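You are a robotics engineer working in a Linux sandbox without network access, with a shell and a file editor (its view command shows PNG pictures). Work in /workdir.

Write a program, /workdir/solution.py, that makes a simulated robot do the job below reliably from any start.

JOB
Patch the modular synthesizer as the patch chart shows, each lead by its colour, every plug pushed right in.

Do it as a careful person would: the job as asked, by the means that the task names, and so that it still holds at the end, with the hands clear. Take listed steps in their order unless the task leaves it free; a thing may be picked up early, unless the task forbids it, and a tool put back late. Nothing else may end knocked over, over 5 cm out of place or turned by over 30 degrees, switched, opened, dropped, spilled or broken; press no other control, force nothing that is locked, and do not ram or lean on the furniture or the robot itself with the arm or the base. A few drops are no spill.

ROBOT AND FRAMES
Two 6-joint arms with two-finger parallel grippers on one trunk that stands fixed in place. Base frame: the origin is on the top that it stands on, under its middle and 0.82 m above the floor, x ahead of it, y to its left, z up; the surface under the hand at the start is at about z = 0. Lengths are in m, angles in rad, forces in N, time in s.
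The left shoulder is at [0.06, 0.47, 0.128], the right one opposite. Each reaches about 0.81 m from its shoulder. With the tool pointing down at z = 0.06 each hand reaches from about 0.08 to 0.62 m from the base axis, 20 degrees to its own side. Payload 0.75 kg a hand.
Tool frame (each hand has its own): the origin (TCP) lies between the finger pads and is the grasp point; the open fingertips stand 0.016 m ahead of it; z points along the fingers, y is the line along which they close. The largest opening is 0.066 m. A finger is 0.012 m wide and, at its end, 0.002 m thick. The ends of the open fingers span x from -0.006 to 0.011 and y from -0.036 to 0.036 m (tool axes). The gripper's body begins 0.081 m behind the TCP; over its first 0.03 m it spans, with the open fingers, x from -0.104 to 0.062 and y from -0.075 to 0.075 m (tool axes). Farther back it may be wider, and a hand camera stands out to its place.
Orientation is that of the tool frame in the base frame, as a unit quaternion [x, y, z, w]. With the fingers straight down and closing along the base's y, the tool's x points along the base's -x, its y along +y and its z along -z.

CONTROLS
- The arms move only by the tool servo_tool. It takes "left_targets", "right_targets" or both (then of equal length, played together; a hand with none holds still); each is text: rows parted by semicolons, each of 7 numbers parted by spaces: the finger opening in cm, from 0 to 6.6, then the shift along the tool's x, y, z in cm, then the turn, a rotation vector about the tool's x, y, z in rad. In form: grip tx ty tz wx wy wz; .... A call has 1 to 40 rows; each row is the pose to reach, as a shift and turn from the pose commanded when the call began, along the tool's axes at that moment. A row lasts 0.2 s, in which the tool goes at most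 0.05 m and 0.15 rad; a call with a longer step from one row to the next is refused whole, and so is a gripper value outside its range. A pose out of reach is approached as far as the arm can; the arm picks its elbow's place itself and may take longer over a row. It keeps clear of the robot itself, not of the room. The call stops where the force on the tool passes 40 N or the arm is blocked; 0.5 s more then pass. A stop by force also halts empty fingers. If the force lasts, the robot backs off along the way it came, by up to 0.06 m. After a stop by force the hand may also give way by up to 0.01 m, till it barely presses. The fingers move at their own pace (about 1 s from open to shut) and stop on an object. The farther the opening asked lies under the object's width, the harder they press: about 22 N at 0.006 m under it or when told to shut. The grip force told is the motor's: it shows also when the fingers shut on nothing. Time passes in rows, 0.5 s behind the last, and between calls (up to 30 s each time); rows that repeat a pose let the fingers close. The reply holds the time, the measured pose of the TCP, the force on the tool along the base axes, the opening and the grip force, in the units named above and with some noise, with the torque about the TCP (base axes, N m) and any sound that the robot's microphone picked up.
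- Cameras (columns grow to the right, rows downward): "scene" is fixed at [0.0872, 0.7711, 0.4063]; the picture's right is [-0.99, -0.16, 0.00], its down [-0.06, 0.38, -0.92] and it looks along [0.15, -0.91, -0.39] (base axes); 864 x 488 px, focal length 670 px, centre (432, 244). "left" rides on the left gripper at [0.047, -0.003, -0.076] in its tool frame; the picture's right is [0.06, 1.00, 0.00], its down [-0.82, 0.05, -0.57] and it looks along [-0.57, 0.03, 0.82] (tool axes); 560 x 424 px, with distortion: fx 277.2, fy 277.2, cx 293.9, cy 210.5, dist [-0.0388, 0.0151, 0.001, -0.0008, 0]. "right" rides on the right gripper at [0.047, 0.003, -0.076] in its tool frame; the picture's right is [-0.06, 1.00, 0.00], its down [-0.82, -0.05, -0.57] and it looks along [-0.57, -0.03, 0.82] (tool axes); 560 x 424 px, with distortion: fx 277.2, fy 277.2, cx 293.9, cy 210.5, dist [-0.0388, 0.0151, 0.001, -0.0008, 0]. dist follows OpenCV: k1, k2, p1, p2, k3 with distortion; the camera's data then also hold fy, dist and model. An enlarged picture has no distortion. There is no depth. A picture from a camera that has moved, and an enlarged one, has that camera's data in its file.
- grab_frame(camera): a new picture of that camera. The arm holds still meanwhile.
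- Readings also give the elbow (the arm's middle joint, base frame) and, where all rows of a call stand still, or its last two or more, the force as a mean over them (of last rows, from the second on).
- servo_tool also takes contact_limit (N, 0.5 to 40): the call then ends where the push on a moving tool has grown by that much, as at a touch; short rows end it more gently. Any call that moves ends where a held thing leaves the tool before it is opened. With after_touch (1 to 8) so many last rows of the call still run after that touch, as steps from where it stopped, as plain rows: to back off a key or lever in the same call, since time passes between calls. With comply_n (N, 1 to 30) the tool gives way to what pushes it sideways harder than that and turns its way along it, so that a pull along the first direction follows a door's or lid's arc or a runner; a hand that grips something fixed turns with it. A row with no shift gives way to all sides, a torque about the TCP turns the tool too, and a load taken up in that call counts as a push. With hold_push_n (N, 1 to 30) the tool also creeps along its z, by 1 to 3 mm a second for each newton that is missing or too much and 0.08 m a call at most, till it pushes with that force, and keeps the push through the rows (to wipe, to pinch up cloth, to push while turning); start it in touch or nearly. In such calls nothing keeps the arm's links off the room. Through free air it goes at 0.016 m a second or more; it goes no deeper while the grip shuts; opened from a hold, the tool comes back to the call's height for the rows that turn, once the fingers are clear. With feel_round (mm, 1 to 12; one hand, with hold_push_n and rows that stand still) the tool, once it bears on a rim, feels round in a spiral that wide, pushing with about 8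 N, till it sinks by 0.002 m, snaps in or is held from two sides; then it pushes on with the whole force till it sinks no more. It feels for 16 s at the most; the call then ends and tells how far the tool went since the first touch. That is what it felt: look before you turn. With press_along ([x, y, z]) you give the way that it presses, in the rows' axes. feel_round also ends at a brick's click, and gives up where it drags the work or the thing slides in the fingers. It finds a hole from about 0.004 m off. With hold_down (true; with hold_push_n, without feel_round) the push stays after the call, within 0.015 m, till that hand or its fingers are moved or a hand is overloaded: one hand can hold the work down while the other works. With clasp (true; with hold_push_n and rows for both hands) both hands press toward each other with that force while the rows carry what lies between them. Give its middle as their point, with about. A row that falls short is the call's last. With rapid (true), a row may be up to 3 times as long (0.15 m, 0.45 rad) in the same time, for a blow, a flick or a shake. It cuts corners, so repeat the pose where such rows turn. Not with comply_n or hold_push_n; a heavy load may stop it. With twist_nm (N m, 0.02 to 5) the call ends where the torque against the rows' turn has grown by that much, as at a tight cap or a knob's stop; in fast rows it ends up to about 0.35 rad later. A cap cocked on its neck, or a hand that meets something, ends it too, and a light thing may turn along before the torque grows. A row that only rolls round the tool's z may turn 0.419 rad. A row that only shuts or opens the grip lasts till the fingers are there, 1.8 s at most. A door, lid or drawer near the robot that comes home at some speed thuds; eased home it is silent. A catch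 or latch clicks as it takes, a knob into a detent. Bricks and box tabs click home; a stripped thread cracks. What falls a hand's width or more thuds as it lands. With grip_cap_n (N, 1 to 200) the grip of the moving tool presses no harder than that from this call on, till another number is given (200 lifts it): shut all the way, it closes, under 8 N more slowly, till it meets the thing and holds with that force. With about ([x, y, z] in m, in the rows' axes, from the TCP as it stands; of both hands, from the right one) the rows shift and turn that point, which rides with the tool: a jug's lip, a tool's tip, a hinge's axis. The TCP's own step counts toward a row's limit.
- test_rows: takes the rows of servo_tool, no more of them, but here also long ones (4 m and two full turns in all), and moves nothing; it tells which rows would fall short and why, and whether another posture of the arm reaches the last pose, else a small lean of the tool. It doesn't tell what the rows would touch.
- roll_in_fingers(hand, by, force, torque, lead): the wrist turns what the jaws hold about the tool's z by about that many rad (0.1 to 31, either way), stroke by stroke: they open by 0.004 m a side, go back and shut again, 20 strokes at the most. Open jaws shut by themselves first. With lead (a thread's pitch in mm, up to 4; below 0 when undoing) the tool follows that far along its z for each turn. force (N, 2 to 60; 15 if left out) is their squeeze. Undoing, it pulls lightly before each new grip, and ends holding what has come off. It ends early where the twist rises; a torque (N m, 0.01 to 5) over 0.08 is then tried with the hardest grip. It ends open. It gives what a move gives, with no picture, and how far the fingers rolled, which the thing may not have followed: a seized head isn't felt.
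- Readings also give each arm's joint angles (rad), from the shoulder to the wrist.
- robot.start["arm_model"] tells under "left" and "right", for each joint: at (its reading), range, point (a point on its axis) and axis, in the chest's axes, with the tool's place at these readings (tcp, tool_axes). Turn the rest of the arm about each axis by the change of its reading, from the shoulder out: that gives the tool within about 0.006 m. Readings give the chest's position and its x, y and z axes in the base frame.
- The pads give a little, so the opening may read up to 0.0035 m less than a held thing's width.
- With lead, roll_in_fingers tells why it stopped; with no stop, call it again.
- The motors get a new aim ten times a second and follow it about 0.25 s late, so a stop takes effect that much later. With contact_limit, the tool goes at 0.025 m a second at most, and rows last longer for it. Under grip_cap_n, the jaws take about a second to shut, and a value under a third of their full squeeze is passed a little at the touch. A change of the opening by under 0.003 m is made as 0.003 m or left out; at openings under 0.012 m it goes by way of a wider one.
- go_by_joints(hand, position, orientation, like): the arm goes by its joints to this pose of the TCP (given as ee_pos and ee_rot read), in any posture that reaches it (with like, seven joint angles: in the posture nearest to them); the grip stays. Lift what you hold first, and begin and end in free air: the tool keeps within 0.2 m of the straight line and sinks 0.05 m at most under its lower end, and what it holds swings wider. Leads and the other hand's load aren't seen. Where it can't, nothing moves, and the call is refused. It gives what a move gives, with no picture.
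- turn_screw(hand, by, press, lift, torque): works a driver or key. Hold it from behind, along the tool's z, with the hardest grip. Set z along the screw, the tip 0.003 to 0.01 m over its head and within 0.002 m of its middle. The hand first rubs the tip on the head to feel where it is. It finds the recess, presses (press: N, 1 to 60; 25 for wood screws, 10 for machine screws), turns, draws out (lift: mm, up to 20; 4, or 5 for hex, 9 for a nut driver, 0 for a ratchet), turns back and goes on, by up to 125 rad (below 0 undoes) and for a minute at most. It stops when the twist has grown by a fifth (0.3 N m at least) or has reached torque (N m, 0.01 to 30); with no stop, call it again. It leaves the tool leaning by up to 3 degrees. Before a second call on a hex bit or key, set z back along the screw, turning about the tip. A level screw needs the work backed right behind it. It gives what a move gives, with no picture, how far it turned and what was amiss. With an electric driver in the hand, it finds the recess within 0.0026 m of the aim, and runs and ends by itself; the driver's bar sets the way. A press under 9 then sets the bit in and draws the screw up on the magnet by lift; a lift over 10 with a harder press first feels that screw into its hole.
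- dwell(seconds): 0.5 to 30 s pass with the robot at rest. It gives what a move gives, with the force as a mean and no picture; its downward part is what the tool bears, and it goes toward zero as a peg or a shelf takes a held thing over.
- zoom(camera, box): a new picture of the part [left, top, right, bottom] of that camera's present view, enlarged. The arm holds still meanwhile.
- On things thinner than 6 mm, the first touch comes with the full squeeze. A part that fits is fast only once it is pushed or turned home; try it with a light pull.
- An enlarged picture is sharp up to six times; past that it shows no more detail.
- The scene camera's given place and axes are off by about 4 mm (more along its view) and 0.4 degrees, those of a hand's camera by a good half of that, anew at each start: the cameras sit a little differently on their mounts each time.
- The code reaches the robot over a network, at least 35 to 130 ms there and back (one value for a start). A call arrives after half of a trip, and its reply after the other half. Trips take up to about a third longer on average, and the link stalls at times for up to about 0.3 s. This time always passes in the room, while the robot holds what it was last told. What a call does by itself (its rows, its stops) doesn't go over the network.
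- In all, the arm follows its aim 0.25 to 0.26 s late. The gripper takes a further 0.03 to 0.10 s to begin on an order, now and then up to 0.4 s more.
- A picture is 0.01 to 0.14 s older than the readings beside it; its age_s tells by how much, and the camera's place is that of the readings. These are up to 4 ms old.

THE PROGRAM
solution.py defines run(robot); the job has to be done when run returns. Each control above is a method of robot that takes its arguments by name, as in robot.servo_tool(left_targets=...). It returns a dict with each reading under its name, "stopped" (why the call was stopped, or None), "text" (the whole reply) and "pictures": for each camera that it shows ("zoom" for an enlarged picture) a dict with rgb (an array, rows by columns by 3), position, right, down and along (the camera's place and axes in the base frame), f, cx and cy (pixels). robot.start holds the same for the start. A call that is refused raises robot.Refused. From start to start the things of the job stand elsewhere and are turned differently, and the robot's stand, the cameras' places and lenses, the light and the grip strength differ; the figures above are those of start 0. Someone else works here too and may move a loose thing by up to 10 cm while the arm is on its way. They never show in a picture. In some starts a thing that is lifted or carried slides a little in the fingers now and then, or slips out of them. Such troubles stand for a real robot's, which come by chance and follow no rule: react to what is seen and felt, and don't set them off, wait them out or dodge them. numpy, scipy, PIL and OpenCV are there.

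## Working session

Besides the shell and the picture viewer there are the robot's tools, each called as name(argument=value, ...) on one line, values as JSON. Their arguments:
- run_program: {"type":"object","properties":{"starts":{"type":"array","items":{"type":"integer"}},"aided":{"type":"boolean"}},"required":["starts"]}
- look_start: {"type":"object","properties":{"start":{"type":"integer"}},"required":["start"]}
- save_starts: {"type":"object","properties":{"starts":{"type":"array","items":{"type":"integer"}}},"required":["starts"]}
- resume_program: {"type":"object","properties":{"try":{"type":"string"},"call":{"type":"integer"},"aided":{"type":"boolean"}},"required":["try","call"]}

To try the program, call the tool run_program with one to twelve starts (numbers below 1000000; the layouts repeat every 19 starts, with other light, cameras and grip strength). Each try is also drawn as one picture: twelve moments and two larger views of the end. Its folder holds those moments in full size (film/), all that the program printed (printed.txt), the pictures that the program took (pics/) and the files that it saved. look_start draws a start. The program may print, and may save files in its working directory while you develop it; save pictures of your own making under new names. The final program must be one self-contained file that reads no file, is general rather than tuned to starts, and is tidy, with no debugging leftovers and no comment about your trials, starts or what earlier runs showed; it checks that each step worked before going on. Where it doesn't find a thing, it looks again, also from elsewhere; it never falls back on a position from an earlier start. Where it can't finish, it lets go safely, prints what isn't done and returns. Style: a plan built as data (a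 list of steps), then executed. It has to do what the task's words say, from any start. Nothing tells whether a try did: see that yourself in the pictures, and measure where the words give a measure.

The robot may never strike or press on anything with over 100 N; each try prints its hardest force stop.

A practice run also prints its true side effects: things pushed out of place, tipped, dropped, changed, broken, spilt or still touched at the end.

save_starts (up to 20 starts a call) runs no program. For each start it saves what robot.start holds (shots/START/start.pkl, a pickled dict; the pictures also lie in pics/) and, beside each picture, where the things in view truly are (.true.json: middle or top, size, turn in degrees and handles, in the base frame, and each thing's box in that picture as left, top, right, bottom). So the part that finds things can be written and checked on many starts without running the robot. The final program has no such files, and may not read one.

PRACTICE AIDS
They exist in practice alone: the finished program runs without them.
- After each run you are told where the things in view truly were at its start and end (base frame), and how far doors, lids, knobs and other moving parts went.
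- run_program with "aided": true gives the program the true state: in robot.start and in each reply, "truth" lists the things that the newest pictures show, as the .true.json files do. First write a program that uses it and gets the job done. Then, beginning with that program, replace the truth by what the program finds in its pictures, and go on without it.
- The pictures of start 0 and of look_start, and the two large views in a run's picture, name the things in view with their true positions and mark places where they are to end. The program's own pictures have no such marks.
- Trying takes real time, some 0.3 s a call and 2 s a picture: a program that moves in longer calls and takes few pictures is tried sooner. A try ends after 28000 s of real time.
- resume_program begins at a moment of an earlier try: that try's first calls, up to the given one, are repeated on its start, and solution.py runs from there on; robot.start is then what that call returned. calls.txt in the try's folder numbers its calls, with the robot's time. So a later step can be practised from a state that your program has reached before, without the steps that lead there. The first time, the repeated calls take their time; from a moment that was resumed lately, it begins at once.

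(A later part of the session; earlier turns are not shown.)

```bash
cd /workdir; cat src/a_base.py
```

```text
"""Patch a modular synthesizer as its patch chart shows.

The panel's jacks serve as the target on which both arms and their cameras are calibrated.
Each plug is picked up where it lies and passed between the hands until one holds it upright.
That hand sets it over its jack and pushes it home while the other hand's camera watches.
"""
import collections
import copy
import functools
import itertools

import cv2
import numpy as np
from scipy import ndimage
from scipy.sparse.csgraph import shortest_path
from scipy.spatial import ConvexHull, cKDTree
from scipy.spatial.distance import cdist
from scipy.spatial.transform import Rotation

HANDS = ("left", "right")
X, Y, UP = np.eye(3)

# The synthesizer, in its own frame: origin in the middle of the panel, x towards the knobs.
PANEL_Z = 0.054
MAT_Z = 0.008
HALF_CASE = np.array([0.075, 0.154])
JACKS = {(c, r): np.array([0.0145 - 0.034 * r, 0.12 - 0.048 * c, 0.0])
         for c in range(6) for r in range(3)}
GRID = np.array(list(JACKS.values()))
KNOBS = np.array([[0.061, 0.12 - 0.048 * c, 0.006] for c in range(6)])
RING_RADIUS = 0.0056


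class Trouble(Exception):
    """A step did not work out."""


def say(*words):
    print(*words, flush=True)


# ---------------------------------------------------------------- geometry
# Most of these work on single vectors and rotations as well as on stacks of them.

def unit(v):
    v = np.asarray(v, float)
    return v / (np.linalg.norm(v, axis=-1, keepdims=True) + 1e-12)


def norm(v):
    return np.linalg.norm(v, axis=-1)


def dot(u, v):
    return np.sum(u * v, axis=-1)


def apply(rot, v):
    return (rot @ np.asarray(v)[..., None])[..., 0]


def undo(rot):
    return np.swapaxes(rot, -1, -2)


def turn(vector):
    return cv2.Rodrigues(np.asarray(vector, float))[0]


def turn_of(matrix):
    return Rotation.from_matrix(matrix).as_rotvec()


def spin(axis, angle):
    x, y, z = axis
    cross, angle = np.array([[0, -z, y], [z, 0, -x], [-y, x, 0]]), np.asarray(angle)[..., None, None]
    return np.eye(3) + np.sin(angle) * cross + (1 - np.cos(angle)) * (cross @ cross)


def wrap(angle):
    return (angle + np.pi) % (2 * np.pi) - np.pi


def angle_about(axis, u, v):
    return np.arctan2(np.cross(u, v) @ axis, dot(u, v) - (u @ axis) * (v @ axis))


def tool_axes(heading, pitch=0.0, roll=0.0):
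    """Fingers down with the tool's x along `heading`, then pitched about y and rolled about x."""
    return spin(UP, heading) @ np.diag([1.0, -1.0, -1.0]) @ spin(Y, pitch) @ spin(X, roll)


def beyond(value, limit):
    return np.maximum(value - limit, 0.0)


def gauss_newton(residuals, x, steps, rounds):
    """Least squares with a numerical Jacobian; returns the solution and its information matrix."""
    x = np.array(x, float)
    for _ in range(rounds):
        e = residuals(x)
        jac = np.array([(residuals(x + d) - e) / h for d, h in zip(np.diag(steps), steps)]).T
        info = jac.T @ jac
        x -= np.linalg.solve(info, jac.T @ e)
    return x, info


class View:
    """A picture with the place and the axes (right, down, along) of its camera."""

    def __init__(self, picture, place=None, axes=None):
        told = np.array([picture[k] for k in ("right", "down", "along")], float).T
        self.told_place = np.array(picture["position"], float)
        self.told_axes = Rotation.from_matrix(told).as_matrix()
        self.place = self.told_place if place is None else place
        self.axes = self.told_axes if axes is None else axes
        self.rgb = np.asarray(picture["rgb"])
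        self.size = np.array(self.rgb.shape[1::-1])
        self.focal = np.array([picture["f"], picture.get("fy", picture["f"])], float)
        self.centre = np.array([picture["cx"], picture["cy"]], float) - 0.5
        self.dist = np.array(picture.get("dist", np.zeros(5)), float)

    def project(self, points, place=None, axes=None):
        d = (points - (self.place if place is None else place)) @ (self.axes if axes is None else axes)
        x, y = np.moveaxis(d[..., :2] / np.maximum(d[..., 2:], 1e-4), -1, 0)
        k1, k2, p1, p2, k3 = self.dist
        r = np.minimum(x * x + y * y, 3.0)
        g = 1 + r * (k1 + r * (k2 + r * k3))
        bent = [x * g + 2 * p1 * x * y + p2 * (r + 2 * np.minimum(x * x, 3.0)),
                y * g + 2 * p2 * x * y + p1 * (r + 2 * np.minimum(y * y, 3.0))]
        return np.stack(bent, -1) * self.focal + self.centre

    def rays(self, pixels):
        flat = ((np.asarray(pixels, float) - self.centre) / self.focal).reshape(-1, 1, 2)
        flat = cv2.undistortPoints(flat, np.eye(3), self.dist)[:, 0]
        return unit(np.c_[flat, np.ones(len(flat))] @ self.axes.T)

    def on_level(self, pixels, z):
        rays = self.rays(pixels)
        return self.place + rays * ((z - self.place[2]) / np.minimum(rays[:, 2:], -1e-3))

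    def shows(self, pixels, margin=0):
        return np.all((pixels >= margin) & (pixels <= self.size - 1 - margin), axis=-1)

    def sample(self, image, points):
        """The image's values where an (m, n, 3) array of points falls; zero outside."""
        pixels = np.clip(self.project(points), -1e4, 1e4).astype(np.float32)
        return cv2.remap(image, pixels[..., 0], pixels[..., 1], cv2.INTER_LINEAR)

    def grey(self):
        return self.rgb.astype(np.float32).mean(2)


def level_map(centre, axes, half, step):
    """Points of a level raster about `centre`; rows run along the first axis."""
    a, b = (np.arange(-round(h / step), round(h / step) + 1) * step for h in half)
    return centre + a[:, None, None] * axes[:, 0] + b[None, :, None] * axes[:, 1]


# ---------------------------------------------------------------- the arms

class Chain:
    """One arm's kinematics, and the errors between its readings and the truth.

    The errors are six joint offsets, the shift and tilt of the arm's foot, and the shift and
    turn of the camera on its mount.
    """
    SPREAD = np.array([0.05] * 6 + [0.005] * 3 + [0.01] * 2 + [0.002] * 3 + [0.003] * 3)
    WAIST_AT_TRUNK, STRAIGHT_ELBOW = 1.335, 0.196

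    def __init__(self, start, hand):
        model = start["arm_model"][hand]
        chest, origin = np.array(start["chest axes"], float).T, np.array(start["chest position"])
        moving = [i for i, axis in enumerate(model["axis"]) if norm(axis) > 0.5]
        self.moving = moving
        self.at = np.array(model["at"])[moving]
        self.low, self.high = np.array(model["range"])[moving].T
        self.points = np.array(model["point"])[moving] @ chest.T + origin
        self.axes = unit(np.array(model["axis"])[moving] @ chest.T)
        self.tcp = chest @ model["tcp"] + origin
        self.tool = Rotation.from_matrix(chest @ np.array(model["tool_axes"]).T).as_matrix()
        self.shoulder = self.points[1]
        self.errors = np.zeros(len(self.SPREAD))

    def links(self, q):
        """The TCP, the tool's axes and the joints' places as the readings would give them."""
        rot, shift, joints = np.eye(3), np.zeros(np.shape(q)[:-1] + (3,)), []
        for axis, point, angle in zip(self.axes, self.points, (q - self.at).T):
            joints.append(rot @ point + shift)
            rot = rot @ spin(axis, angle)
            shift = joints[-1] - rot @ point
        return rot @ self.tcp + shift, rot @ self.tool, joints

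    def read_pose(self, q):
        return self.links(q)[:2]

    def read_joints(self, p, rot):
        """The joint angles (elbow up, wrist bent forward) for a pose; NaN if out of reach."""
        a, (_, shoulder, elbow, _, wrist, _) = self.axes, self.points
        change = rot @ self.tool.T
        goal = p + change @ (wrist - self.tcp) - shoulder
        upper, fore = elbow - shoulder, wrist - elbow
        bend = (dot(goal, goal) - upper @ upper - fore @ fore) / (2 * norm(upper) * norm(fore))
        now = angle_about(a[2], upper, fore)
        t2 = np.sign(now) * np.arccos(np.where(np.abs(bend) <= 1, bend, np.nan)) - now
        t0 = angle_about(a[0], wrist - shoulder, goal)
        t1 = angle_about(a[1], upper + spin(a[2], t2) @ fore, apply(spin(a[0], -t0), goal))
        rest = undo(spin(a[0], t0) @ spin(a[1], t1) @ spin(a[2], t2)) @ change
        last = rest @ a[5]
        t4 = np.arccos(np.clip(last @ a[3], -1, 1)) - self.at[4]
        t3 = angle_about(a[3], spin(a[4], t4) @ a[5], last)
        rest = undo(spin(a[3], t3) @ spin(a[4], t4)) @ rest
        t5 = angle_about(a[5], a[4], rest @ a[4])
        return wrap(self.at + np.stack([t0, t1, t2, t3, t4, t5], -1))

    def true_pose(self, q, errors=None):
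        e = self.errors if errors is None else errors
        p, rot = self.read_pose(q + e[:6])
        tilt = turn([e[9], e[10], 0.0])
        return self.shoulder + (p - self.shoulder) @ tilt.T + e[6:9], tilt @ rot

    def true_joints(self, p, rot):
        """The readings at which the tool truly has this pose; NaN if out of reach."""
        e = self.errors
        tilt = turn([e[9], e[10], 0.0])
        return wrap(self.read_joints(self.shoulder + (p - e[6:9] - self.shoulder) @ tilt, tilt.T @ rot) - e[:6])

    def true_camera(self, q, place, axes, errors=None):
        """Where a hand camera truly is whose place and axes are told so at the readings q."""
        e = self.errors if errors is None else errors
        (p0, r0), (p, rot) = self.read_pose(q), self.true_pose(q, e)
        return p + rot @ (r0.T @ (place - p0) + e[11:14]), rot @ turn(e[14:17]) @ r0.T @ axes

    def jacobian(self, q, point):
        """How a point of the tool frame moves with each joint."""
        p, rot = self.true_pose(q + 1e-5 * np.eye(7, 6))
        places = p + rot @ point
        return (places[:6] - places[6]).T / 1e-5

    def forearm(self, q):
        """Points along the forearm and the wrist."""
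        p, _, joints = self.links(q)
        elbow, wrist = joints[2], joints[4]
        return np.stack([elbow + s * (wrist - elbow) for s in (0.2, 0.4, 0.6, 0.8, 1)] + [0.8 * wrist + 0.2 * p], -2)

    def upper_arm(self, q):
        elbow = self.links(q)[2][2]
        return np.stack([self.shoulder + s * (elbow - self.shoulder) for s in np.linspace(0.15, 0.9, 6)], -2)

    def room(self, q):
        """How far the arm is from its stops, a stretched elbow, a straight wrist and the trunk."""
        limits = [(q - self.low).min(-1), (self.high - q).min(-1), q[..., 2] - self.STRAIGHT_ELBOW - 0.16,
                  q[..., 4] - 0.2, 4 * (self.WAIST_AT_TRUNK - q[..., 0])]
        return np.nan_to_num(np.min(limits, 0), nan=-1.0)


class Hand:
    """Moves one arm in true coordinates.

    Friction makes every joint stop short of its command.  The command therefore leads the goal
    by a sag and half a dead band for each joint, which are learnt from move to move.
    """
    HALF_BAND = np.array([0.002, 0.019, 0.007, 0.004, 0.005, 0.003])

    def __init__(self, link, name):
        self.link, self.name = link, name
        self.chain = Chain(link.state, name)
        self.grip = min(link.state[name + "_width"], 0.066)
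        self.command = self.read_pose()
        self.lead = np.c_[np.zeros(6), self.HALF_BAND]
        self.doubt = np.array([np.diag([h, h / 3]) ** 2 for h in self.HALF_BAND])
        self.way = np.zeros(6)
        self.white, self.other, self.hold, self.parked = np.ones(3), None, None, None
        self.balked = []
        self.lens = View(link.state["pictures"][name])
        p, rot = self.read_pose()
        self.mount = rot.T @ (self.lens.told_place - p), rot.T @ self.lens.told_axes

    def read(self, what):
        return self.link.state[f"{self.name}_{what}"]

    def read_pose(self):
        return np.array(self.read("ee_pos")), Rotation.from_quat(self.read("ee_rot")).as_matrix()

    def joints(self):
        told = np.array(self.read("joint angles"))[self.chain.moving]
        fine = self.chain.read_joints(*self.read_pose())
        return fine if np.abs(fine - told).max() < 0.02 else told

    def pose(self):
        return self.chain.true_pose(self.joints())

    def opening(self):
        return round(self.read("width"), 3)

    def grips_plug(self):
        """Whether the fingers are shut on something as thick as a plug's pin or barrel."""
        return self.grip == 0.0 and 0.0008 < self.read("width") < 0.0115

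    def camera_at(self, p, rot):
        e = self.chain.errors
        return p + rot @ (self.mount[0] + e[11:14]), rot @ turn(e[14:17]) @ self.mount[1]

    def servo(self, poses, pace=0.04):
        """Go through some poses, given like the readings, by at most `pace` a row."""
        steps = [self.command]
        for p, rot in poses:
            p0, r0 = steps[-1]
            twist = turn_of(r0.T @ rot)
            count = int(max(norm(p - p0) / pace, norm(twist) / 0.14)) + 1
            steps += [(p0 + (p - p0) * i / count, r0 @ turn(twist * i / count)) for i in range(1, count + 1)]
        for i in range(1, len(steps), 21):
            self.send(steps[i:i + 21])

    def send(self, poses, **options):
        p0, r0 = self.command
        rows = [np.r_[100 * self.grip, 100 * r0.T @ (p - p0), turn_of(r0.T @ rot)] for p, rot in poses]
        text = "; ".join(" ".join(f"{x:.5f}" for x in row) for row in rows)
        reply = self.link.call("servo_tool", **{self.name + "_targets": text}, **options)
        self.command = poses[-1]
        stopped = reply["stopped"] or ("out of reach" if "out of reach" in reply["text"] else None)
        if self.joints()[2] < self.chain.STRAIGHT_ELBOW - 0.03:
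            stopped = "its elbow bent the wrong way"
        if stopped:
            self.take_up_command()
            raise Trouble(f"the {self.name} hand was stopped: {stopped}")

    def take_up_command(self):
        """Give the present pose as an absolute command, so that the command is known again and the elbow is up."""
        self.command, self.way = self.read_pose(), np.zeros(6)
        p, rot = self.chain.read_pose(self.joints() + self.lead[:, 0])
        like, elbow = list(self.read("joint angles")), self.chain.moving[2]
        like[elbow] = max(like[elbow], 0.8)
        try:
            self.link.call("go_by_joints", hand=self.name, position=list(p), like=like,
                           orientation=list(Rotation.from_matrix(rot).as_quat()))
            self.command = p, rot
        except Trouble:
            self.doubt[:, 0, 0] += (2 * self.HALF_BAND) ** 2

    def set_grip(self, opening, force=200):
        self.grip = opening
        self.send([self.command] * 2, grip_cap_n=force)

    def follow(self, path, pace=0.03):
        """Follow a path of joint readings."""
        q, before, poses = self.joints(), self.joints(), []
        for goal in path:
            self.way = np.where(np.abs(goal - q) > 0.0007, np.sign(goal - q), self.way)
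            q = np.where(np.abs(goal - q) > 0.0007, goal, q)
            poses.append(self.chain.read_pose(goal + self.lead[:, 0] + self.lead[:, 1] * self.way))
        self.servo(poses + poses[-1:], pace)
        self.learn(path[-1] - self.joints(), np.abs(path[-1] - before).max())

    def rest(self):
        """Put the command in the middle of the dead bands, so that the arm doesn't creep."""
        self.way = np.zeros(6)
        self.servo([self.chain.read_pose(self.joints() + self.lead[:, 0])])

    def sink(self, depth, point):
        """Lower a point of the tool by the shoulder alone.  The other joints rest, lest they slip."""
        q = self.joints()
        rate = -1 / self.chain.jacobian(q, point)[2, 1]
        self.way = np.eye(6)[1] * np.sign(rate)
        steps = [0.0] + [self.lead[1, 1] + abs(rate) * depth * share for share in (0.0, 0.3, 0.6, 1.0, 1.0)]
        self.servo([self.chain.read_pose(q + self.lead[:, 0] + self.way * step) for step in steps])

    def learn(self, short, travel):
        for j, h in enumerate(self.HALF_BAND):
            self.doubt[j] += np.diag([0.0007 ** 2 + min(travel, 1.0) * (h / 2) ** 2, min(travel, 1.0) * (h / 6) ** 2])
            seen = np.array([1.0, self.way[j]])
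            gain = self.doubt[j] @ seen / (seen @ self.doubt[j] @ seen + 0.0015 ** 2)
            self.lead[j] += gain * np.clip(short[j], -3 * h - 0.01, 3 * h + 0.01)
            self.lead[j, 1] = np.clip(self.lead[j, 1], 0.3 * h, 1.6 * h)
            self.doubt[j] -= np.outer(gain, seen @ self.doubt[j])

    def move(self, p, rot, pace=0.03):
        """Go a short way in a straight line."""
        p0, r0 = self.pose()
        twist = turn_of(r0.T @ rot)
        shares = np.linspace(0, 1, int(max(norm(p - p0) / (0.9 * pace), norm(twist) / 0.11)) + 2)[1:]
        path = self.chain.true_joints(p0 + shares[:, None] * (p - p0), r0 @ spin(unit(twist), shares * norm(twist)))
        if self.chain.room(path).min() < min(0.0, self.chain.room(self.joints())) - 0.02:
            raise Trouble(f"the {self.name} hand can't reach {np.round(p, 3)}")
        self.follow(path, pace)

    def miss(self, p, rot, point):
        """How far a point of the tool frame is from where the pose (p, rot) has it."""
        now, axes = self.pose()
        return now + axes @ point - p - rot @ point

    def settle(self, p, rot, within, point, tries):
        """Correct the pose until a point of the tool is that near its goal; tells whether it landed on something."""
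        for _ in range(tries):
            miss = self.miss(p, rot, point)
            if miss[2] > 0.001 and self.read("contact_force")[2] > 22:
                return True
            if np.abs(miss).max() > within:
                self.move(p, rot)
        return False

    def look(self, point=None, width=None):
        """A picture of the hand's camera: whole, or enlarged to `width` metres about `point`."""
        if point is None:
            view = View(self.link.call("grab_frame", camera=self.name)["pictures"][self.name])
        else:
            place, axes = self.camera_at(*self.pose())
            size = self.lens.size
            half = np.clip(width / norm(point - place) * self.lens.focal[0] / size[0], 0.17, 1.0) * size / 2
            middle = np.clip(self.lens.project(point, place, axes), half, size - half)
            box = [int(round(x)) for x in np.r_[middle - half, middle + half]]
            view = View(self.link.call("zoom", camera=self.name, box=box)["pictures"]["zoom"])
        view.hand, view.joints, view.opening, view.white = self, self.joints(), self.read("width"), self.white
        view.place, view.axes = self.chain.true_camera(view.joints, view.told_place, view.told_axes)
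        view.tool_axes = view.axes @ self.camera_at(np.zeros(3), np.eye(3))[1].T
        view.tcp = view.place - self.camera_at(np.zeros(3), view.tool_axes)[0]
        view.hands = [((view.tcp, view.tool_axes), self.opening()), (self.other.pose(), self.other.opening())]
        return view

    def imagine(self, q, opening, other):
        """The view from a posture, without a picture; `other` is the other hand's posture and opening."""
        view, pose = copy.copy(self.lens), self.chain.true_pose(q)
        view.place, view.axes = self.camera_at(*pose)
        view.hands = [(pose, opening), (self.other.chain.true_pose(other[0]), other[1])]
        return view


class Link:
    """Calls the robot and keeps its latest readings."""

    def __init__(self, robot):
        self.robot, self.state = robot, robot.start

    def call(self, control, **arguments):
        try:
            reply = getattr(self.robot, control)(**arguments)
        except self.robot.Refused as refusal:
            raise Trouble(f"{control} was refused: {refusal}") from refusal
        if "left_ee_pos" in reply:
            self.state = reply
        return reply
```

```bash
cd /workdir; cat src/f_room.py
```

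```text
# ---------------------------------------------------------------- holds

# A hold is a plug's pose in the tool frame.  The plug lies across the middle of the pads.
PAD, FINGERTIP = np.array([0.0033, 0.0, 0.0115]), np.array([0.0037, 0.0, 0.016])
ON_PIN, ON_BARREL, ON_REAR = -0.0085, 0.013, 0.018
UPRIGHT = 0.44
AJAR, WIDE = 0.024, 0.066
Grasp = collections.namedtuple("Grasp", "cost hand plug hold pose opening")


def hold_at(slant, behind):
    """The plug slanted from the fingers' way towards the camera, gripped so far behind its shoulder."""
    axis = spin(Y, slant) @ UP
    return PAD + axis * np.asarray(behind)[..., None], axis


def slant_and_behind(hold):
    return np.arctan2(hold[1][0], hold[1][2]), (hold[0] - PAD) @ hold[1]


def is_upright(hold):
    """Whether a plug held so can be pushed home."""
    slant, behind = slant_and_behind(hold)
    return 0.15 < slant < 0.88 and 0.0075 < behind < 0.022


def next_holds(hold):
    """The holds in which the other hand may take a plug, with their costs."""
    if slant_and_behind(hold)[1] < 0.0:
        return [(hold_at(UPRIGHT, ON_BARREL), 0.0), (hold_at(0.6, ON_BARREL), 0.8), (hold_at(UPRIGHT, ON_REAR), 0.8)]
    return [(hold_at(slant, ON_PIN), cost) for slant, cost in ((np.pi / 2, 0.3), (-np.pi / 2, 0.0), (-2.1, 0.1))]


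def frame_of(axis, aside):
    y = unit(aside - dot(aside, axis)[..., None] * axis)
    return np.stack([np.cross(y, axis), y, axis], -1)


def grasp_pose(plug, hold, roll):
    """The tool's pose that holds a plug so; at rolls of 0 and pi the fingers close level."""
    rot = frame_of(plug[1], np.cross(UP, plug[1]) + 1e-6 * Y) @ spin(UP, roll) @ undo(frame_of(hold[1], Y))
    return plug[0] - apply(rot, hold[0]), rot


def aim(plug, hold, rot, slack=0.0):
    """The pose nearest to the axes `rot` that holds a plug so, to within an angle of `slack`."""
    for _ in range(2):
        error = np.cross(rot @ hold[1], plug[1])
        rot = turn(unit(error) * beyond(norm(error), slack)) @ rot
    behind = slant_and_behind(hold)[1]
    return plug[0] - plug[1] * behind - rot @ (hold[0] - hold[1] * behind), rot


def backed(pose, way):
    return pose[0] - way * pose[1][..., 2], pose[1]


def raised(pose, heights):
    return pose[0] + np.asarray(heights)[..., None] * UP, pose[1]


def along_plug(plug, backs=(0.001, 0.006, 0.012, 0.018, 0.023, 0.03)):
    return plug[0] - np.array(backs)[:, None] * plug[1]


# ---------------------------------------------------------------- planning

def cheapest(costs, extra, tries=150):
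    """The index with the least cost plus extra cost, and that sum.

    The extra cost is slow to reckon; `extra` is told the bound from which on it no longer matters.
    """
    best, least = None, np.inf
    for i in np.argsort(np.nan_to_num(costs, nan=np.inf))[:tries]:
        if not costs[i] < least:
            break
        total = costs[i] + extra(i, least - costs[i])
        if total < least:
            best, least = i, total
    return best, least


def unless(condition):
    return np.where(condition, 0.0, np.inf)


def strain(hand, q):
    """The cost of a posture: near to the arm's limits, twisted, far from the present one, or like one that failed."""
    room = hand.chain.room(q)
    return (unless(room > 0.08) + 3 * beyond(0.35, room) + 0.5 * beyond(np.abs(q[..., 3]), 1.5)
            + 0.06 * np.abs(q - hand.joints()).sum(-1) + sum(3 * beyond(0.5, norm(q - other)) for other in hand.balked))


def hand_gap(hand, q, opening, other):
    """How far a hand stays from the other one, given as its posture and opening."""
    pose, other_pose = hand.chain.true_pose(q), hand.other.chain.true_pose(other[0])
    arm, other_arm = hand.chain.forearm(q), hand.other.chain.forearm(other[0])
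    return np.min([gripper(opening).gap(pose, gripper(other[1]), other_pose),
                   gripper(opening).distance(into(pose, other_arm)).min(-1) - 0.045,
                   gripper(other[1]).distance(into(other_pose, arm)).min(-1) - 0.045,
                   norm(arm[..., None, :] - other_arm).min((-1, -2)) - 0.09], 0)


def brush(pose, opening, cords, margin):
    """How near a hand comes to cords: 0 beyond the margin, 1 at a finger's touch, 3 where it may hook one."""
    points = into(pose, cords)
    nearness = beyond(1.0, gripper(opening).distance(points) / margin) ** 2
    return np.max(nearness * np.where(points[..., 2] < -0.06, 3.0, 1.0), axis=-1, initial=0.0)


def nuisance(points, places):
    """How far points of cords reach into the room that a hand needs to set plugs at these places."""
    needed = np.interp(points[..., 2], (0.09, 0.125, 0.16), (0.028, 0.05, 0.1))
    return np.maximum(beyond(needed, norm(points[..., None, :2] - places[:, :2]).min(-1)),
                      beyond(points[..., 2], 0.125))


def looking(along=-UP, unlike=(), apart=0.5, steepest=1.0):
    """The cost of lines of sight that are to run about `along`, and `apart` from those in the list `unlike`."""
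    return lambda sights: 2 * (1 - sights @ along) + 40 * beyond(-sights[:, 2], steepest) + sum(
        5 * beyond(apart, np.arccos(np.minimum(np.abs(sights @ sight), 1))) for sight in unlike)


class Room:
    """What the hands keep clear of: the mat, boxes, balls (place and radius), cords and the robot itself.

    `far_end` is the other plug of the lead in hand, and `tethered` tells whether that is in a jack.
    """

    def __init__(self, shoulders):
        self.rng = np.random.default_rng(0)
        self.robot = np.array([[0, 0, z, 0.07] for z in np.arange(0, 0.6, 0.04)]
                              + [[x, y, z, 0.093] for x, y, _ in shoulders for z in (0, 0.04, 0.08, 0.12)])
        self.boxes, self.balls = Body([box((0.1, 0.6), (-0.3, 0.2), (0, 0.07))]), self.robot
        self.cords, self.far_end, self.tethered = np.zeros((0, 3)), None, False

    def furnish(self, panel, chart=None, jacks=(), cords=()):
        """Set up the synthesizer, the chart's corners, plugs in these jacks, and cords."""
        case = panel.world(box(HALF_CASE[0] * np.array([-1, 1]), HALF_CASE[1] * np.array([-1, 1]), (-PANEL_Z, 0)))
        self.boxes = Body([case] + ([] if chart is None else [chart]))
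        plugs = [np.r_[panel.jack(jack) + z * UP, 0.0055] for jack in jacks for z in np.arange(0.004, 0.04, 0.007)]
        self.balls = np.vstack([self.robot, np.c_[case, np.zeros(8)],
                                np.c_[panel.world(KNOBS), np.full(6, 0.009)], *plugs])
        self.cords = np.vstack([np.zeros((0, 3)), *cords])

    def cords_for(self, hand):
        """The cords at rest, and that of a plug in the other hand."""
        other = hand.other
        if other.hold is None:
            return self.cords
        return np.vstack([self.cords, arch(to_world(other.pose(), other.hold), self.far_end)[6:]])

    def stretch(self, plug):
        """How far a plug has drawn its cord out from a jack; it is taut at about 0.24."""
        return self.tethered * norm(top_of(plug, 0.03) - top_of(self.far_end, 0.03))

    def free_space(self, points):
        """How far points are from the boxes and balls."""
        return np.minimum(self.boxes.distance(points),
                          (norm(points[..., None, :] - self.balls[:, :3]) - self.balls[:, 3]).min(-1))

    def gap(self, hand, q, opening, floor=MAT_Z):
        """How far a hand stays from everything hard."""
        pose, body = hand.chain.true_pose(q), gripper(opening)
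        points = out_of(pose, body.points)
        return np.min([points[..., 2].min(-1) - floor, self.boxes.distance(points).min(-1),
                       self.boxes.distance(hand.chain.forearm(q)).min(-1) - 0.045,
                       body.distance(into(pose, hand.chain.upper_arm(q))).min(-1) - 0.05,
                       (body.distance(into(pose, self.balls[:, :3])) - self.balls[:, 3]).min(-1)], 0)

    def hidden(self, view, points, cords):
        """The share of some points that a view doesn't show."""
        rays = unit(view.place - points)
        seen = in_sight(view, points) & ~self.boxes.blocks(points + 0.004 * rays, view.place)
        balls = np.vstack([self.balls, np.c_[cords, np.full(len(cords), 0.003)]])
        ahead = balls[:, :3] @ rays.T - dot(points, rays)
        passes = cdist(balls[:, :3], points, "sqeuclidean") - ahead ** 2 < (balls[:, 3:] + 0.002) ** 2
        passes &= (ahead > 0.0) & (ahead < norm(view.place - points)) & (cdist(balls[:, :2], points[:, :2]) > 0.008)
        return 1 - np.mean(seen & ~passes.any(0))

    def paths(self, hand, goal):
        """Paths of postures to `goal`: direct, straight up and down at the ends, and by ways round."""
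        chain, start, rng = hand.chain, hand.joints(), self.rng

        def shaft(q):
            postures = chain.true_joints(*raised(chain.true_pose(q), np.arange(0.03, 0.4, 0.03)))
            return postures[np.cumprod(chain.room(postures) > 0.02) > 0], chain.true_pose(q)[0][2]

        def way(first, vias, last):
            return [*up[:int(beyond(first, start_z) / 0.03)], *vias, *down[:int(beyond(last, goal_z) / 0.03)][::-1]]

        (up, start_z), (down, goal_z), (middle, rot) = shaft(start), shaft(goal), chain.true_pose((start + goal) / 2)
        vias = chain.true_joints(middle + rng.normal([0, 0.1 * chain.shoulder[1], 0.05], 0.07, (60, 3)), rot)
        options = [way(z, [], z) for z in np.arange(0.06, 0.37, 0.03)]
        options += [way(rng.uniform(0.1, 0.35), [via] * int(chain.room(via) > 0.02), rng.uniform(0.1, 0.35))
                    for via in vias]
        return [np.vstack([np.linspace(a, b, int(np.abs((b - a) * [2, 2, 2, 1, 1, 0.9]).max() / 0.12) + 2)[1:]
                           for a, b in zip([start] + vias, vias + [goal])]) for vias in options]

    def route(self, hand, goal):
        """A clear path of postures to `goal`; None if none is found."""
        chain, start, other = hand.chain, hand.joints(), (hand.other.joints(), hand.other.opening())
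        opening, ends = max(hand.opening(), round(hand.grip, 3)), chain.true_pose(np.array([start, goal]))
        paths, cords = self.paths(hand, goal), self.cords_for(hand)
        high = 0.24 if len(cords) and hand.hold is None else 0.16

        def gaps(q):
            return np.minimum(self.gap(hand, q, opening), hand_gap(hand, q, opening, other))

        def stretch(pose):
            return 0.0 if hand.hold is None else self.stretch(to_world(pose, hand.hold)).max()

        def extra(i, bound):
            p, rot = pose = chain.true_pose(paths[i])
            steps = np.diff(np.vstack([ends[0][0], p]), axis=0)
            aside = norm(steps[:, :2]) + 0.07 * norm(np.diff(np.vstack([ends[1][:1], rot]), axis=0).reshape(-1, 9))
            cost = (150 * brush(pose, opening, cords, 0.03) @ (aside + 0.15 * np.abs(steps[:, 2]))
                    + 100 * aside @ beyond(high, p[:, 2]) + 100 * beyond(stretch(pose), 0.19))
            if cost > bound or stretch(pose) > max(0.225, stretch(ends) + 0.004):
                return np.inf
            gap = gaps(paths[i])
            wanted = np.minimum(0.035 if hand.hold else 0.02, np.minimum(
                at_start + 0.2 * norm(p - ends[0][0]), at_goal + 0.2 * norm(p - ends[0][1]))) - 0.003
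            return cost + 300 * beyond(wanted, gap).sum() + unless(np.all(gap > np.minimum(0.3 * wanted, wanted)))

        at_start, at_goal = gaps(np.array([start, goal]))
        best = cheapest(np.array([0.02 * len(path) for path in paths]), extra)[0] if at_goal >= 0 else None
        return None if best is None else paths[best]

    def viewpoint(self, hand, points, distances, wish, other=None):
        """A posture from which a hand sees some points, and its cost; `wish` gives that of the lines of sight.

        `other` gives the postures that the other hand will take meanwhile, and its opening.
        """
        n, rng, cords = 6000, self.rng, self.cords_for(hand)
        rot = tool_axes(rng.uniform(-np.pi, np.pi, n), rng.uniform(-1.1, 1.1, n), rng.uniform(-0.7, 0.7, n))
        sights = apply(rot, unit(rng.uniform([-0.7, -0.05, 1], [-0.1, 0.05, 1], (n, 3))))
        ranges = rng.uniform(*distances, n)
        p = points.mean(0) - sights * ranges[:, None] - rot @ hand.mount[0]
        q = hand.chain.true_joints(p, rot)
        costs = strain(hand, q) + wish(sights) + 4 * (ranges - distances[0])
        busy = hand.other.hold is not None
        postures, width = other or (np.array([hand.other.joints() if busy else hand.other.parked]),
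                                    hand.other.opening())

        def extra(i, bound):
            near = brush(raised((p[i], rot[i]), (0.0, 0.04)), WIDE, cords, 0.05).max()
            cost = 8 * near + 8 * self.hidden(hand.imagine(q[i], WIDE, (postures[0], width)), points, cords)
            return cost + unless(cost < bound and near < 0.8 and self.gap(hand, q[i], WIDE) > 0.03
                                 and hand_gap(hand.other, postures, width, (q[i], WIDE)).min() > 0.03)

        best, cost = cheapest(costs, extra, 400)
        return (None, np.inf) if best is None else (q[best], cost)

    def plan_setting(self, hand, hold, place, toward):
        """The pose at which a hand has a plug home at `place`, with its cord going off `toward` a point."""
        p, rot = grasp_pose((place, -UP), hold, np.arange(72) * np.pi / 36)
        q, above = hand.chain.true_joints(p, rot), hand.chain.true_joints(p + 0.07 * UP, rot)
        out = hand.chain.true_joints(*backed((p, rot), 0.05))
        costs = (np.max([strain(hand, posture) for posture in (q, above, out)], 0)
                 + 0.4 * unit(rot[:, :2, 0]) @ unit((toward - place)[:2]) + 0.4)

        def extra(i, _):
            gap = self.gap(hand, np.array([q[i], out[i], (q[i] + above[i]) / 2]), 0.019).min()
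            view = hand.imagine(hand.chain.true_joints(p[i] + 0.02 * UP, rot[i]), 0.009, (hand.other.parked, WIDE))
            hidden = self.hidden(view, along_plug((place, -UP), np.linspace(0, 0.035, 8)), self.cords)
            near = brush(raised((p[i], rot[i]), np.arange(0, 0.13, 0.02)), 0.012, self.cords, 0.015).sum()
            return unless(gap > 0.0005) + 150 * beyond(0.006, gap) + 0.35 * near + 2 * hidden

        best, cost = cheapest(costs, extra)
        return (None, np.inf) if best is None else ((p[best], rot[best]), cost)

    def reaching_in(self, pose, opening, cords):
        """What it costs in cords touched to come down, go in along the fingers and shut them."""
        way = np.vstack([backed(pose, np.array([[0.0], [0.02]]))[0],
                         raised(backed(pose, 0.04), np.arange(0, 0.1, 0.03))[0]])
        return 0.5 * brush((way, pose[1]), opening, cords, 0.012).sum() + 2 * brush(pose, 0.004, cords, 0.004)

    def plan_grasp(self, hand, plug, setting_costs):
        """How a hand best takes a loose plug, given what it costs each hand to set it; None if it can't.

        A plug taken by its pin is set by the other hand, and one taken by its barrel by the same.
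        """
        holds = [(slant, behind) for slant in np.r_[UPRIGHT, 0.62, np.radians(np.r_[-90:-44:15, 60:91:15])]
                 for behind in (ON_BARREL, ON_REAR)]
        holds += [(np.radians(slant), ON_PIN) for slant in (-135, -120, -105, -90, -75, 90, 105)]
        slant, behind, roll, shallow, narrow = np.array([(*hold, *rest) for hold in holds for rest in itertools.product(
            np.arange(24) * np.pi / 12, (0.0, 0.002), (0, 1))]).T
        opening = np.where(narrow, np.where(behind == ON_PIN, 0.009, 0.015), AJAR)
        shoulder, axis = hold_at(slant, behind)
        shoulder = shoulder + shallow[:, None] * UP
        p, rot = grasp_pose(plug, (shoulder, axis), roll)
        q, before = hand.chain.true_joints(p, rot), hand.chain.true_joints(*backed((p, rot), 0.05))
        floor = min(MAT_Z, (plug[0] + PIN * plug[1])[2], middle_of(plug)[2] - 0.004)
        lowest = ((p + rot @ FINGERTIP)[:, 2] - np.abs(rot[:, 2, 0]) * 0.005
                  - np.abs(rot[:, 2, 1]) * (opening / 2 + 0.001))
        upright = np.abs(slant - 0.5) < 0.2
        later = np.where(behind == ON_PIN, setting_costs[hand.other.name] + 0.8 + 2.5 * len(hand.balked),
                         setting_costs[hand.name] + 1.3 * ~upright)
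        costs = (np.maximum(strain(hand, q), strain(hand, before)) + later + 0.3 * (behind == ON_REAR)
                 + unless(rot[:, 2, 2] < -0.3) + 1.5 * (1 + rot[:, 2, 2]) + 2 * np.abs(rot[:, 2, 1])
                 + np.abs(np.cos(slant)) * ~upright
                 + unless(lowest > floor - 0.0035) + 400 * beyond(floor - 0.001, lowest) + 250 * shallow + 0.6 * narrow)
        cords = self.cords[norm(self.cords - top_of(plug, 0.005)) > 0.022]

        def extra(i, _):
            gap = self.gap(hand, np.array([q[i], (q[i] + before[i]) / 2, before[i]]), opening[i], floor - 0.007).min()
            if gap < -0.0025:
                return np.inf
            return 600 * beyond(0.003, gap) + self.reaching_in((p[i], rot[i]), opening[i], cords)

        i, cost = cheapest(costs, extra, 1200)
        if i is None:
            return None
        lift = beyond(floor - 0.0005, lowest[i])
        return Grasp(cost, hand, plug, (shoulder[i] - lift * UP @ rot[i] * [1, 0, 1], axis[i]),
                     raised((p[i], rot[i]), lift), opening[i])

    def meetings(self, giver):
        """The ways in which the other hand can take the plug: hold, pose in the giver's frame, cost."""
        taker, ways, rest = giver.other, [], (np.zeros(3), np.eye(3))
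        body, points = gripper(AJAR), along_plug(giver.hold)
        for hold, cost in next_holds(giver.hold):
            p, rot = grasp_pose(giver.hold, hold, np.arange(24) * np.pi / 12)
            gaps = np.min([body.gap(backed((p, rot), a), body, backed(rest, b))
                           for a, b in ((0, 0), (0.025, 0), (0, 0.025))], 0)
            for i in np.flatnonzero(gaps > 0.0015):
                before = backed((p[i], rot[i]), 0.03)
                views = [copy.copy(hand.lens) for hand in (giver, taker)]
                for view, hand, pose in zip(views, (giver, taker), (rest, before)):
                    view.place, view.axes = hand.camera_at(*pose)
                    view.hands = [(rest, giver.opening()), (before, AJAR)]
                seen = min(np.mean(in_sight(view, outline(giver.hold, view.place)[0])) for view in views)
                alike = abs(np.prod([unit(points.mean(0) - view.place) for view in views], 0).sum())
                ways.append((hold, (p[i], rot[i]), cost + 250 * beyond(0.006, gaps[i]) + 4 * beyond(0.6, seen)
                             + 5 * beyond(alike, 0.75)))
        return ways

    def plan_meeting(self, giver, target):
        """Where the hands meet on the way to `target`: the giver's posture, and the taker's pose and hold."""
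        taker, ways, n, rng = giver.other, self.meetings(giver), 400000, self.rng
        if not ways:
            return None
        way, far = rng.integers(len(ways), size=n), top_of(self.far_end, 0.03)
        rot = Rotation.from_quat(rng.normal(size=(n, 4))).as_matrix()
        taker_rot = rot @ np.array([pose[1] for _, pose, _ in ways])[way]
        keep = np.maximum(rot[:, 2, 2], taker_rot[:, 2, 2]) < 0.05
        way, rot, taker_rot = way[keep], rot[keep], taker_rot[keep]
        p = rng.uniform([0.15, far[1] - 0.2, 0.12], [0.44, far[1] + 0.2, 0.3], (len(way), 3))
        taker_p = p + apply(rot, np.array([pose[0] for _, pose, _ in ways])[way])
        q, taking = giver.chain.true_joints(p, rot), taker.chain.true_joints(taker_p, taker_rot)
        plug = to_world((p, rot), giver.hold)
        costs = (np.array([cost for _, _, cost in ways])[way] + strain(giver, q) + strain(taker, taking)
                 + 0.06 * np.abs(q - giver.joints()).sum(1) + 0.7 * (2 + rot[:, 2, 2] + taker_rot[:, 2, 2])
                 + 0.4 * (1 + dot(unit(far - top_of(plug, 0.03)), plug[1])) + 2 * norm(p - target)
                 + 3 * norm(p - giver.pose()[0])
                 + 20 * beyond(norm(top_of(plug, 0.03) - far), 0.17) + unless(self.stretch(plug) < 0.2))
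        if is_upright(ways[0][0]):
            costs += 0.6 * (1 - dot(taker_rot[:, :, 0], unit(UP - plug[1] * plug[1][:, 2:])))
        for axes, place in ((rot, p), (taker_rot, taker_p)):
            for part in (PAD, [0, 0.07, -0.085], [0, -0.07, -0.085], [-0.11, 0, -0.11]) if len(self.cords) else ():
                costs += 40 * beyond(0.04, cKDTree(self.cords).query(place + axes @ part, distance_upper_bound=0.04)[0])

        def extra(i, _):
            giving, coming = (backed(pose, np.array([[0.0], [0.06]]))
                              for pose in ((p[i], rot[i]), (taker_p[i], taker_rot[i])))
            after, before = giver.chain.true_joints(*giving), taker.chain.true_joints(*coming)
            if min(giver.chain.room(after).min(), taker.chain.room(before).min()) < 0.05:
                return np.inf
            if min(self.gap(giver, after, AJAR).min(), self.gap(taker, before, AJAR).min()) < 0.03:
                return np.inf
            own = arch((plug[0][i], plug[1][i]), self.far_end)[6:]
            return unless(hand_gap(giver, q[i], AJAR, (taking[i], AJAR)) > 0.0) + sum(
                5 * brush(poses, AJAR, self.cords, 0.045).max() + 0.4 * brush(poses, AJAR, own, 0.015).max()
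                for poses in (giving, coming))

        i, _ = cheapest(costs, extra, 400)
        return None if i is None else (q[i], (taker_p[i], taker_rot[i]), ways[way[i]][0])

    def plan_laying(self, hand):
        """A posture near by at which the plug in a hand is just over a free spot; None if there is none."""
        n, rng = 6000, self.rng
        rot = tool_axes(rng.uniform(-np.pi, np.pi, n), rng.uniform(-0.9, 0.9, n))
        p = self.far_end[0] * [1, 1, 0] + rng.uniform([-0.2, -0.25, 0.02], [0.2, 0.25, 0.09], (n, 3))
        plug, q = to_world((p, rot), hand.hold), hand.chain.true_joints(p, rot)
        costs = (strain(hand, q) + unless(np.minimum(plug[0] + PIN * plug[1], top_of(plug))[:, 2] > MAT_Z + 0.005)
                 + 20 * middle_of(plug)[:, 2] + 3 * norm(p - hand.pose()[0]) + unless(self.stretch(plug) < 0.21)
                 + 60 * beyond(0.05, self.free_space(p)) + 30 * beyond(0.06, norm(p - self.far_end[0])))

        def extra(i, _):
            clear = self.gap(hand, q[i], AJAR, -0.02) > 0.015 and self.gap(hand, q[i], AJAR) > 0.002
            return self.reaching_in((p[i], rot[i]), AJAR, self.cords) if clear else np.inf

        i, _ = cheapest(costs, extra, 600)
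        return None if i is None else q[i]

    def plan_pull(self, hand, cord, pulls):
        """How a hand best takes a cord and carries it: its cost, the tool's axes and the TCP's path.

        Each of `pulls` is the index of a point of the cord, the path for that point, and a cost.
        """
        grip, others = PAD - 0.004 * UP, self.cords[norm(self.cords[:, None] - cord).min(1) > 1e-6]
        pull, slant, roll = np.array(list(itertools.product(
            range(len(pulls)), np.radians([-130, -110, -90, -70, -50, 50, 70, 90, 110, 130]),
            np.arange(24) * np.pi / 12))).T
        index, paths, costs = (np.array(column)[pull.astype(int)] for column in zip(*pulls))
        _, rot = grasp_pose((cord[index], unit(cord[index + 1] - cord[index - 1])), (grip, spin(Y, slant) @ UP), roll)
        paths = paths - (rot @ grip)[:, None]
        costs = costs + 2 * (1 + rot[:, 2, 2]) + 0.7 * np.abs(np.cos(slant)) + np.max([
            strain(hand, hand.chain.true_joints(p, rot))
            for p in (backed((paths[:, 0], rot), 0.05)[0], paths[:, 0], paths[:, len(paths[0]) // 2], paths[:, -1])], 0)

        def extra(i, _):
            postures = hand.chain.true_joints(paths[i], rot[i])
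            if hand.chain.room(postures).min() < 0.05 or self.gap(hand, postures, AJAR).min() < 0.002:
                return np.inf
            rest = np.vstack([others, cord[np.abs(np.arange(len(cord)) - index[i]) > 4]])
            return (self.reaching_in((paths[i, 0], rot[i]), AJAR, rest)
                    + 0.2 * brush((paths[i], rot[i]), 0.004, others, 0.012).sum())

        i, cost = cheapest(costs, extra, 300)
        return (np.inf, None, None) if i is None else (cost, rot[i], paths[i])

    def plan_parting(self, hand, pose, anchor):
        """The postures by which open fingers rise from a cord.

        The cord springs after them, so they go towards its anchor and turn to point at it: a loop then slips off.
        """
        (p, rot), rises, ways = pose, np.linspace(0.01, 0.13, 13), []
        lean = 0.55 * (anchor - p) * [1, 1, 0] / max(norm((anchor - p)[:2]), 0.11)
        twist = turn_of(aim((p, unit(0.7 * lean - UP)), (PAD, UP), rot)[1] @ rot.T)
        for share in (1.0, 0.5, 0.0):
            turns = spin(unit(twist), share * norm(twist) * np.interp(rises, (0.02, 0.08), (0, 1)))
            q = hand.chain.true_joints(p + rot @ PAD + rises[:, None] * (UP + lean) - turns @ rot @ PAD, turns @ rot)
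            clear = hand.chain.room(q) > 0.0
            clear[clear] = self.gap(hand, q[clear], AJAR) > 0.0
            ways.append(q[np.cumprod(clear) > 0])
        return max(ways, key=len)


def swing(point, target, tops, reaches):
    """A path for a point of a cord: on an arc round the tops of its plugs, and within reach of them."""
    s, middle = np.linspace(0, 1, 13)[:, None], np.mean(tops, 0)
    a, b = point - middle, target - middle
    ways = unit((1 - s) * unit(a) + s * unit(b) + np.sin(np.pi * s) * (0.1 + 0.4 * norm(unit(a) - unit(b))) * UP)
    path = middle + ways * ((1 - s) * norm(a) + s * norm(b))
    for top, reach in list(zip(tops, reaches)) * 3:
        path -= unit(path - top) * beyond(norm(path - top), max(reach, norm(point - top)))[:, None]
    return path
```

```bash
cd /workdir; cat dev/lib.py; cat src/c_solids.py; sed -n 150,200p dev/wrap.py
```

```text
import glob,os
for _f in sorted(glob.glob('/workdir/src/*.py')): exec(open(_f).read().replace('__name__','"x"'))
exec(open('/workdir/dev/pre.py').read())
say=print
def mm(x): return np.round(np.asarray(x)*1000,1)
def desc(h): return f"{mm(h[0])}{np.round(np.degrees([np.arctan2(h[1][0],h[1][2]),h[1][1]]))}"
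def lastrun(): return sorted(glob.glob('/workdir/runs/0*'))[-1]
def rect(v,o,ea,eb,ra,rb,step,tick):
    a=np.arange(ra[0],ra[1],step); b=np.arange(rb[0],rb[1],step)
    im=v.sample(v.rgb,o+a[None,:,None]*ea+b[:,None,None]*eb)[:,:,::-1].copy()
    im=(255*(im/255.)**.6).astype(np.uint8); ov=im.copy()
    for k in range(int(np.ceil(ra[0]/tick)),int(ra[1]/tick)+1):
        x=int(round((k*tick-ra[0])/step)); cv2.line(ov,(x,0),(x,len(b)),(0,255,255) if k==0 else (255,255,0),1); cv2.putText(im,f'{k*tick*1000:.0f}',(x+1,12),0,.35,(0,0,255),1)
    for k in range(int(np.ceil(rb[0]/tick)),int(rb[1]/tick)+1):
        y=int(round((k*tick-rb[0])/step)); cv2.line(ov,(0,y),(len(a),y),(0,255,255) if k==0 else (255,255,0),1); cv2.putText(im,f'{k*tick*1000:.0f}',(1,y-1),0,.35,(0,0,255),1)
    return cv2.addWeighted(im,.75,ov,.25,0)
def tile(ims,cols,name='/workdir/tmp/m.png'):
    h=max(i.shape[0] for i in ims); w=max(i.shape[1] for i in ims)
    ims=[np.pad(i,((0,h-i.shape[0]+2),(0,w-i.shape[1]+2),(0,0))) for i in ims]
    ims+=[np.zeros_like(ims[0])]*(-len(ims)%cols)
    cv2.imwrite(name,np.vstack([np.hstack(ims[i:i+cols]) for i in range(0,len(ims),cols)]))
def draw_plug(v,plug,im=None,col=(0,255,255)):
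    im=(255*(v.rgb[:,:,::-1]/255.)**.7).astype(np.uint8) if im is None else im
    pts,w=outline(plug,v.place); seen=in_sight(v,pts)
    for u,s in zip(v.project(pts),seen): cv2.circle(im,tuple((u*16).astype(int)),20,col if s else (0,0,255),-1,cv2.LINE_AA,4)
    a,b=v.project(np.array([plug[0],plug[0]+PIN*plug[1]])); cv2.line(im,tuple((a*16).astype(int)),tuple((b*16).astype(int)),(0,255,0),1,cv2.LINE_AA,4)
    return im
def white_of(v,P):
    px=[v.sample(v.rgb.astype(np.float32),(P.jack(k)+np.array([[[0,.012,0],[0,-.012,0]]])))[0] for k in P.rings(v)]
    return np.median(np.vstack(px),0)

def undump(name):
    v=View.__new__(View); v.__dict__.update(pickle.load(open(name,'rb')))
    if v.rgb.ndim<3: v.rgb=cv2.imdecode(v.rgb,1)[:,:,::-1].copy()
    return v
def V(run,n): return undump(glob.glob(f'/workdir/runs/{run}*/v{n:03d}.pkl')[0])
def offline(run,k):
    src=''.join(open(f).read() for f in sorted(glob.glob('/workdir/src/*.py')))
    d,hs,ls,pl,n,_=pickle.load(open(glob.glob(f'/workdir/runs/{run}*/state{k:02d}.pkl')[0],'rb'))
    class R: pass
    r=R(); r.start=d['start0']; job=Job(r); job.__dict__.update(d); job.panel=Panel(*job.panel)
    for h,x in zip(job.hands,hs): h.chain.errors=x.pop('errors'); h.__dict__.update(x)
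    job.leads=[Lead(l['colour'],*l['jacks']) for l in ls]
    for a,l in zip(job.leads,ls): a.__dict__.update(l)
    if pl is not None: job.plugged=set(pl)
    if 'readings' in d: job.link.state=d['readings']
    job.refurnish(); return job
def draw_cords(v,im):
    for name,c in getattr(v,'cords',{}).items():
        col=cv2.cvtColor(np.uint8([[[HUES[name]/2,255,150]]]),cv2.COLOR_HSV2BGR)[0,0].tolist()
        for u in v.project(c[::2]): cv2.circle(im,tuple((u*16).astype(int)),26,(255,255,255),-1,cv2.LINE_AA,4); cv2.circle(im,tuple((u*16).astype(int)),16,col,-1,cv2.LINE_AA,4)
    return im


# ---------------------------------------------------------------- keeping clear

def box(x, y, z):
    return np.array(list(itertools.product(x, y, z)))


class Body:
    """A few convex parts, each given by its corners."""

    def __init__(self, parts, fine=0.012):
        planes = [np.unique(ConvexHull(corners).equations.round(7), axis=0) for corners in parts]
        self.planes, self.firsts = np.vstack(planes), np.cumsum([0] + [len(p) for p in planes[:-1]])
        self.points = np.vstack([np.linspace(a, b, int(norm(a - b) / fine) + 2)
                                 for corners, faces in zip(parts, planes)
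                                 for a, b in itertools.combinations(corners, 2)
                                 if np.sum(np.abs(np.c_[[a, b], [1, 1]] @ faces.T).max(0) < 1e-6) >= 2])

    def heights(self, points):
        return points @ self.planes[:, :3].T + self.planes[:, 3]

    def distance(self, points):
        """At least how far each point lies outside."""
        return np.maximum.reduceat(self.heights(points), self.firsts, axis=-1).min(-1)

    def blocks(self, starts, ends):
        """Whether each line from a start to an end passes through a part."""
        a, b = self.heights(starts), self.heights(ends)
        share = a / np.where(a == b, 1e-12, a - b)
        enter = np.maximum.reduceat(np.where(a > 0, np.where(b > 0, 2.0, share), 0.0), self.firsts, axis=-1)
        leave = np.minimum.reduceat(np.where(b > 0, share, 1.0), self.firsts, axis=-1)
        return np.any(enter < leave, axis=-1)

    def gap(self, pose, other, other_pose=(np.zeros(3), np.eye(3))):
        return np.minimum(other.distance(into(other_pose, out_of(pose, self.points))).min(-1),
                          self.distance(into(pose, out_of(other_pose, other.points))).min(-1))


def out_of(pose, points):
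    """Points given in the frame of a pose (or of each of a stack of poses), in the base frame."""
    return pose[0][..., None, :] + points @ undo(pose[1])


def into(pose, points):
    return (points - pose[0][..., None, :]) @ pose[1]


def finger_parts(opening, side):
    tip = np.vstack([box((-0.0015, 0.009), (0, 0.002), (0.016,)), box((-0.024, 0.02), (0.005, 0.024), (-0.03,))])
    root = box((-0.03, 0.031), (0.005, 0.029), (-0.074, -0.03))
    return [(part + [0, opening / 2, 0]) * [1, side, 1] for part in (tip, root)]


@functools.lru_cache(None)
def gripper(opening):
    """A hand in its tool frame: fingers, rail, the two camera housings and the wrist."""
    return Body(finger_parts(opening, 1) + finger_parts(opening, -1) + [
        box((-0.028, 0.024), (-0.076, 0.076), (-0.1, -0.074)), box((0.02, 0.063), (-0.014, 0.014), (-0.096, -0.072)),
        box((-0.118, -0.03), (-0.023, 0.023), (-0.14, -0.094)), box((-0.04, 0.04), (-0.04, 0.04), (-0.23, -0.1))])
    try:
        if RESUME:
            job=_job[0]=load(robot,RESUME); k=int(RESUME[-6:-4])
            if 'experiment' in globals(): return experiment(job)
        else:
            job=_job[0]=Job(robot); job.start0=robot.start; job.scene0=robot.start['pictures']['scene']; k=0
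            assert all(any(execute(job,[(s,)]) for _ in range(ROUNDS)) for s in ("calibrate","read_chart","find_leads"))
            log('panel',job.panel.stand,'white',[h.white for h in job.hands],'chart',job.chart[[0,2,4,6]].tolist()); log([(l.name,np.round(abs(l.colour),2),l.place,len(l.loose)) for l in job.leads]); save(job,0)
        steps(job,k)
    except Exception:
        log(traceback.format_exc()); print(traceback.format_exc()[-600:])
```

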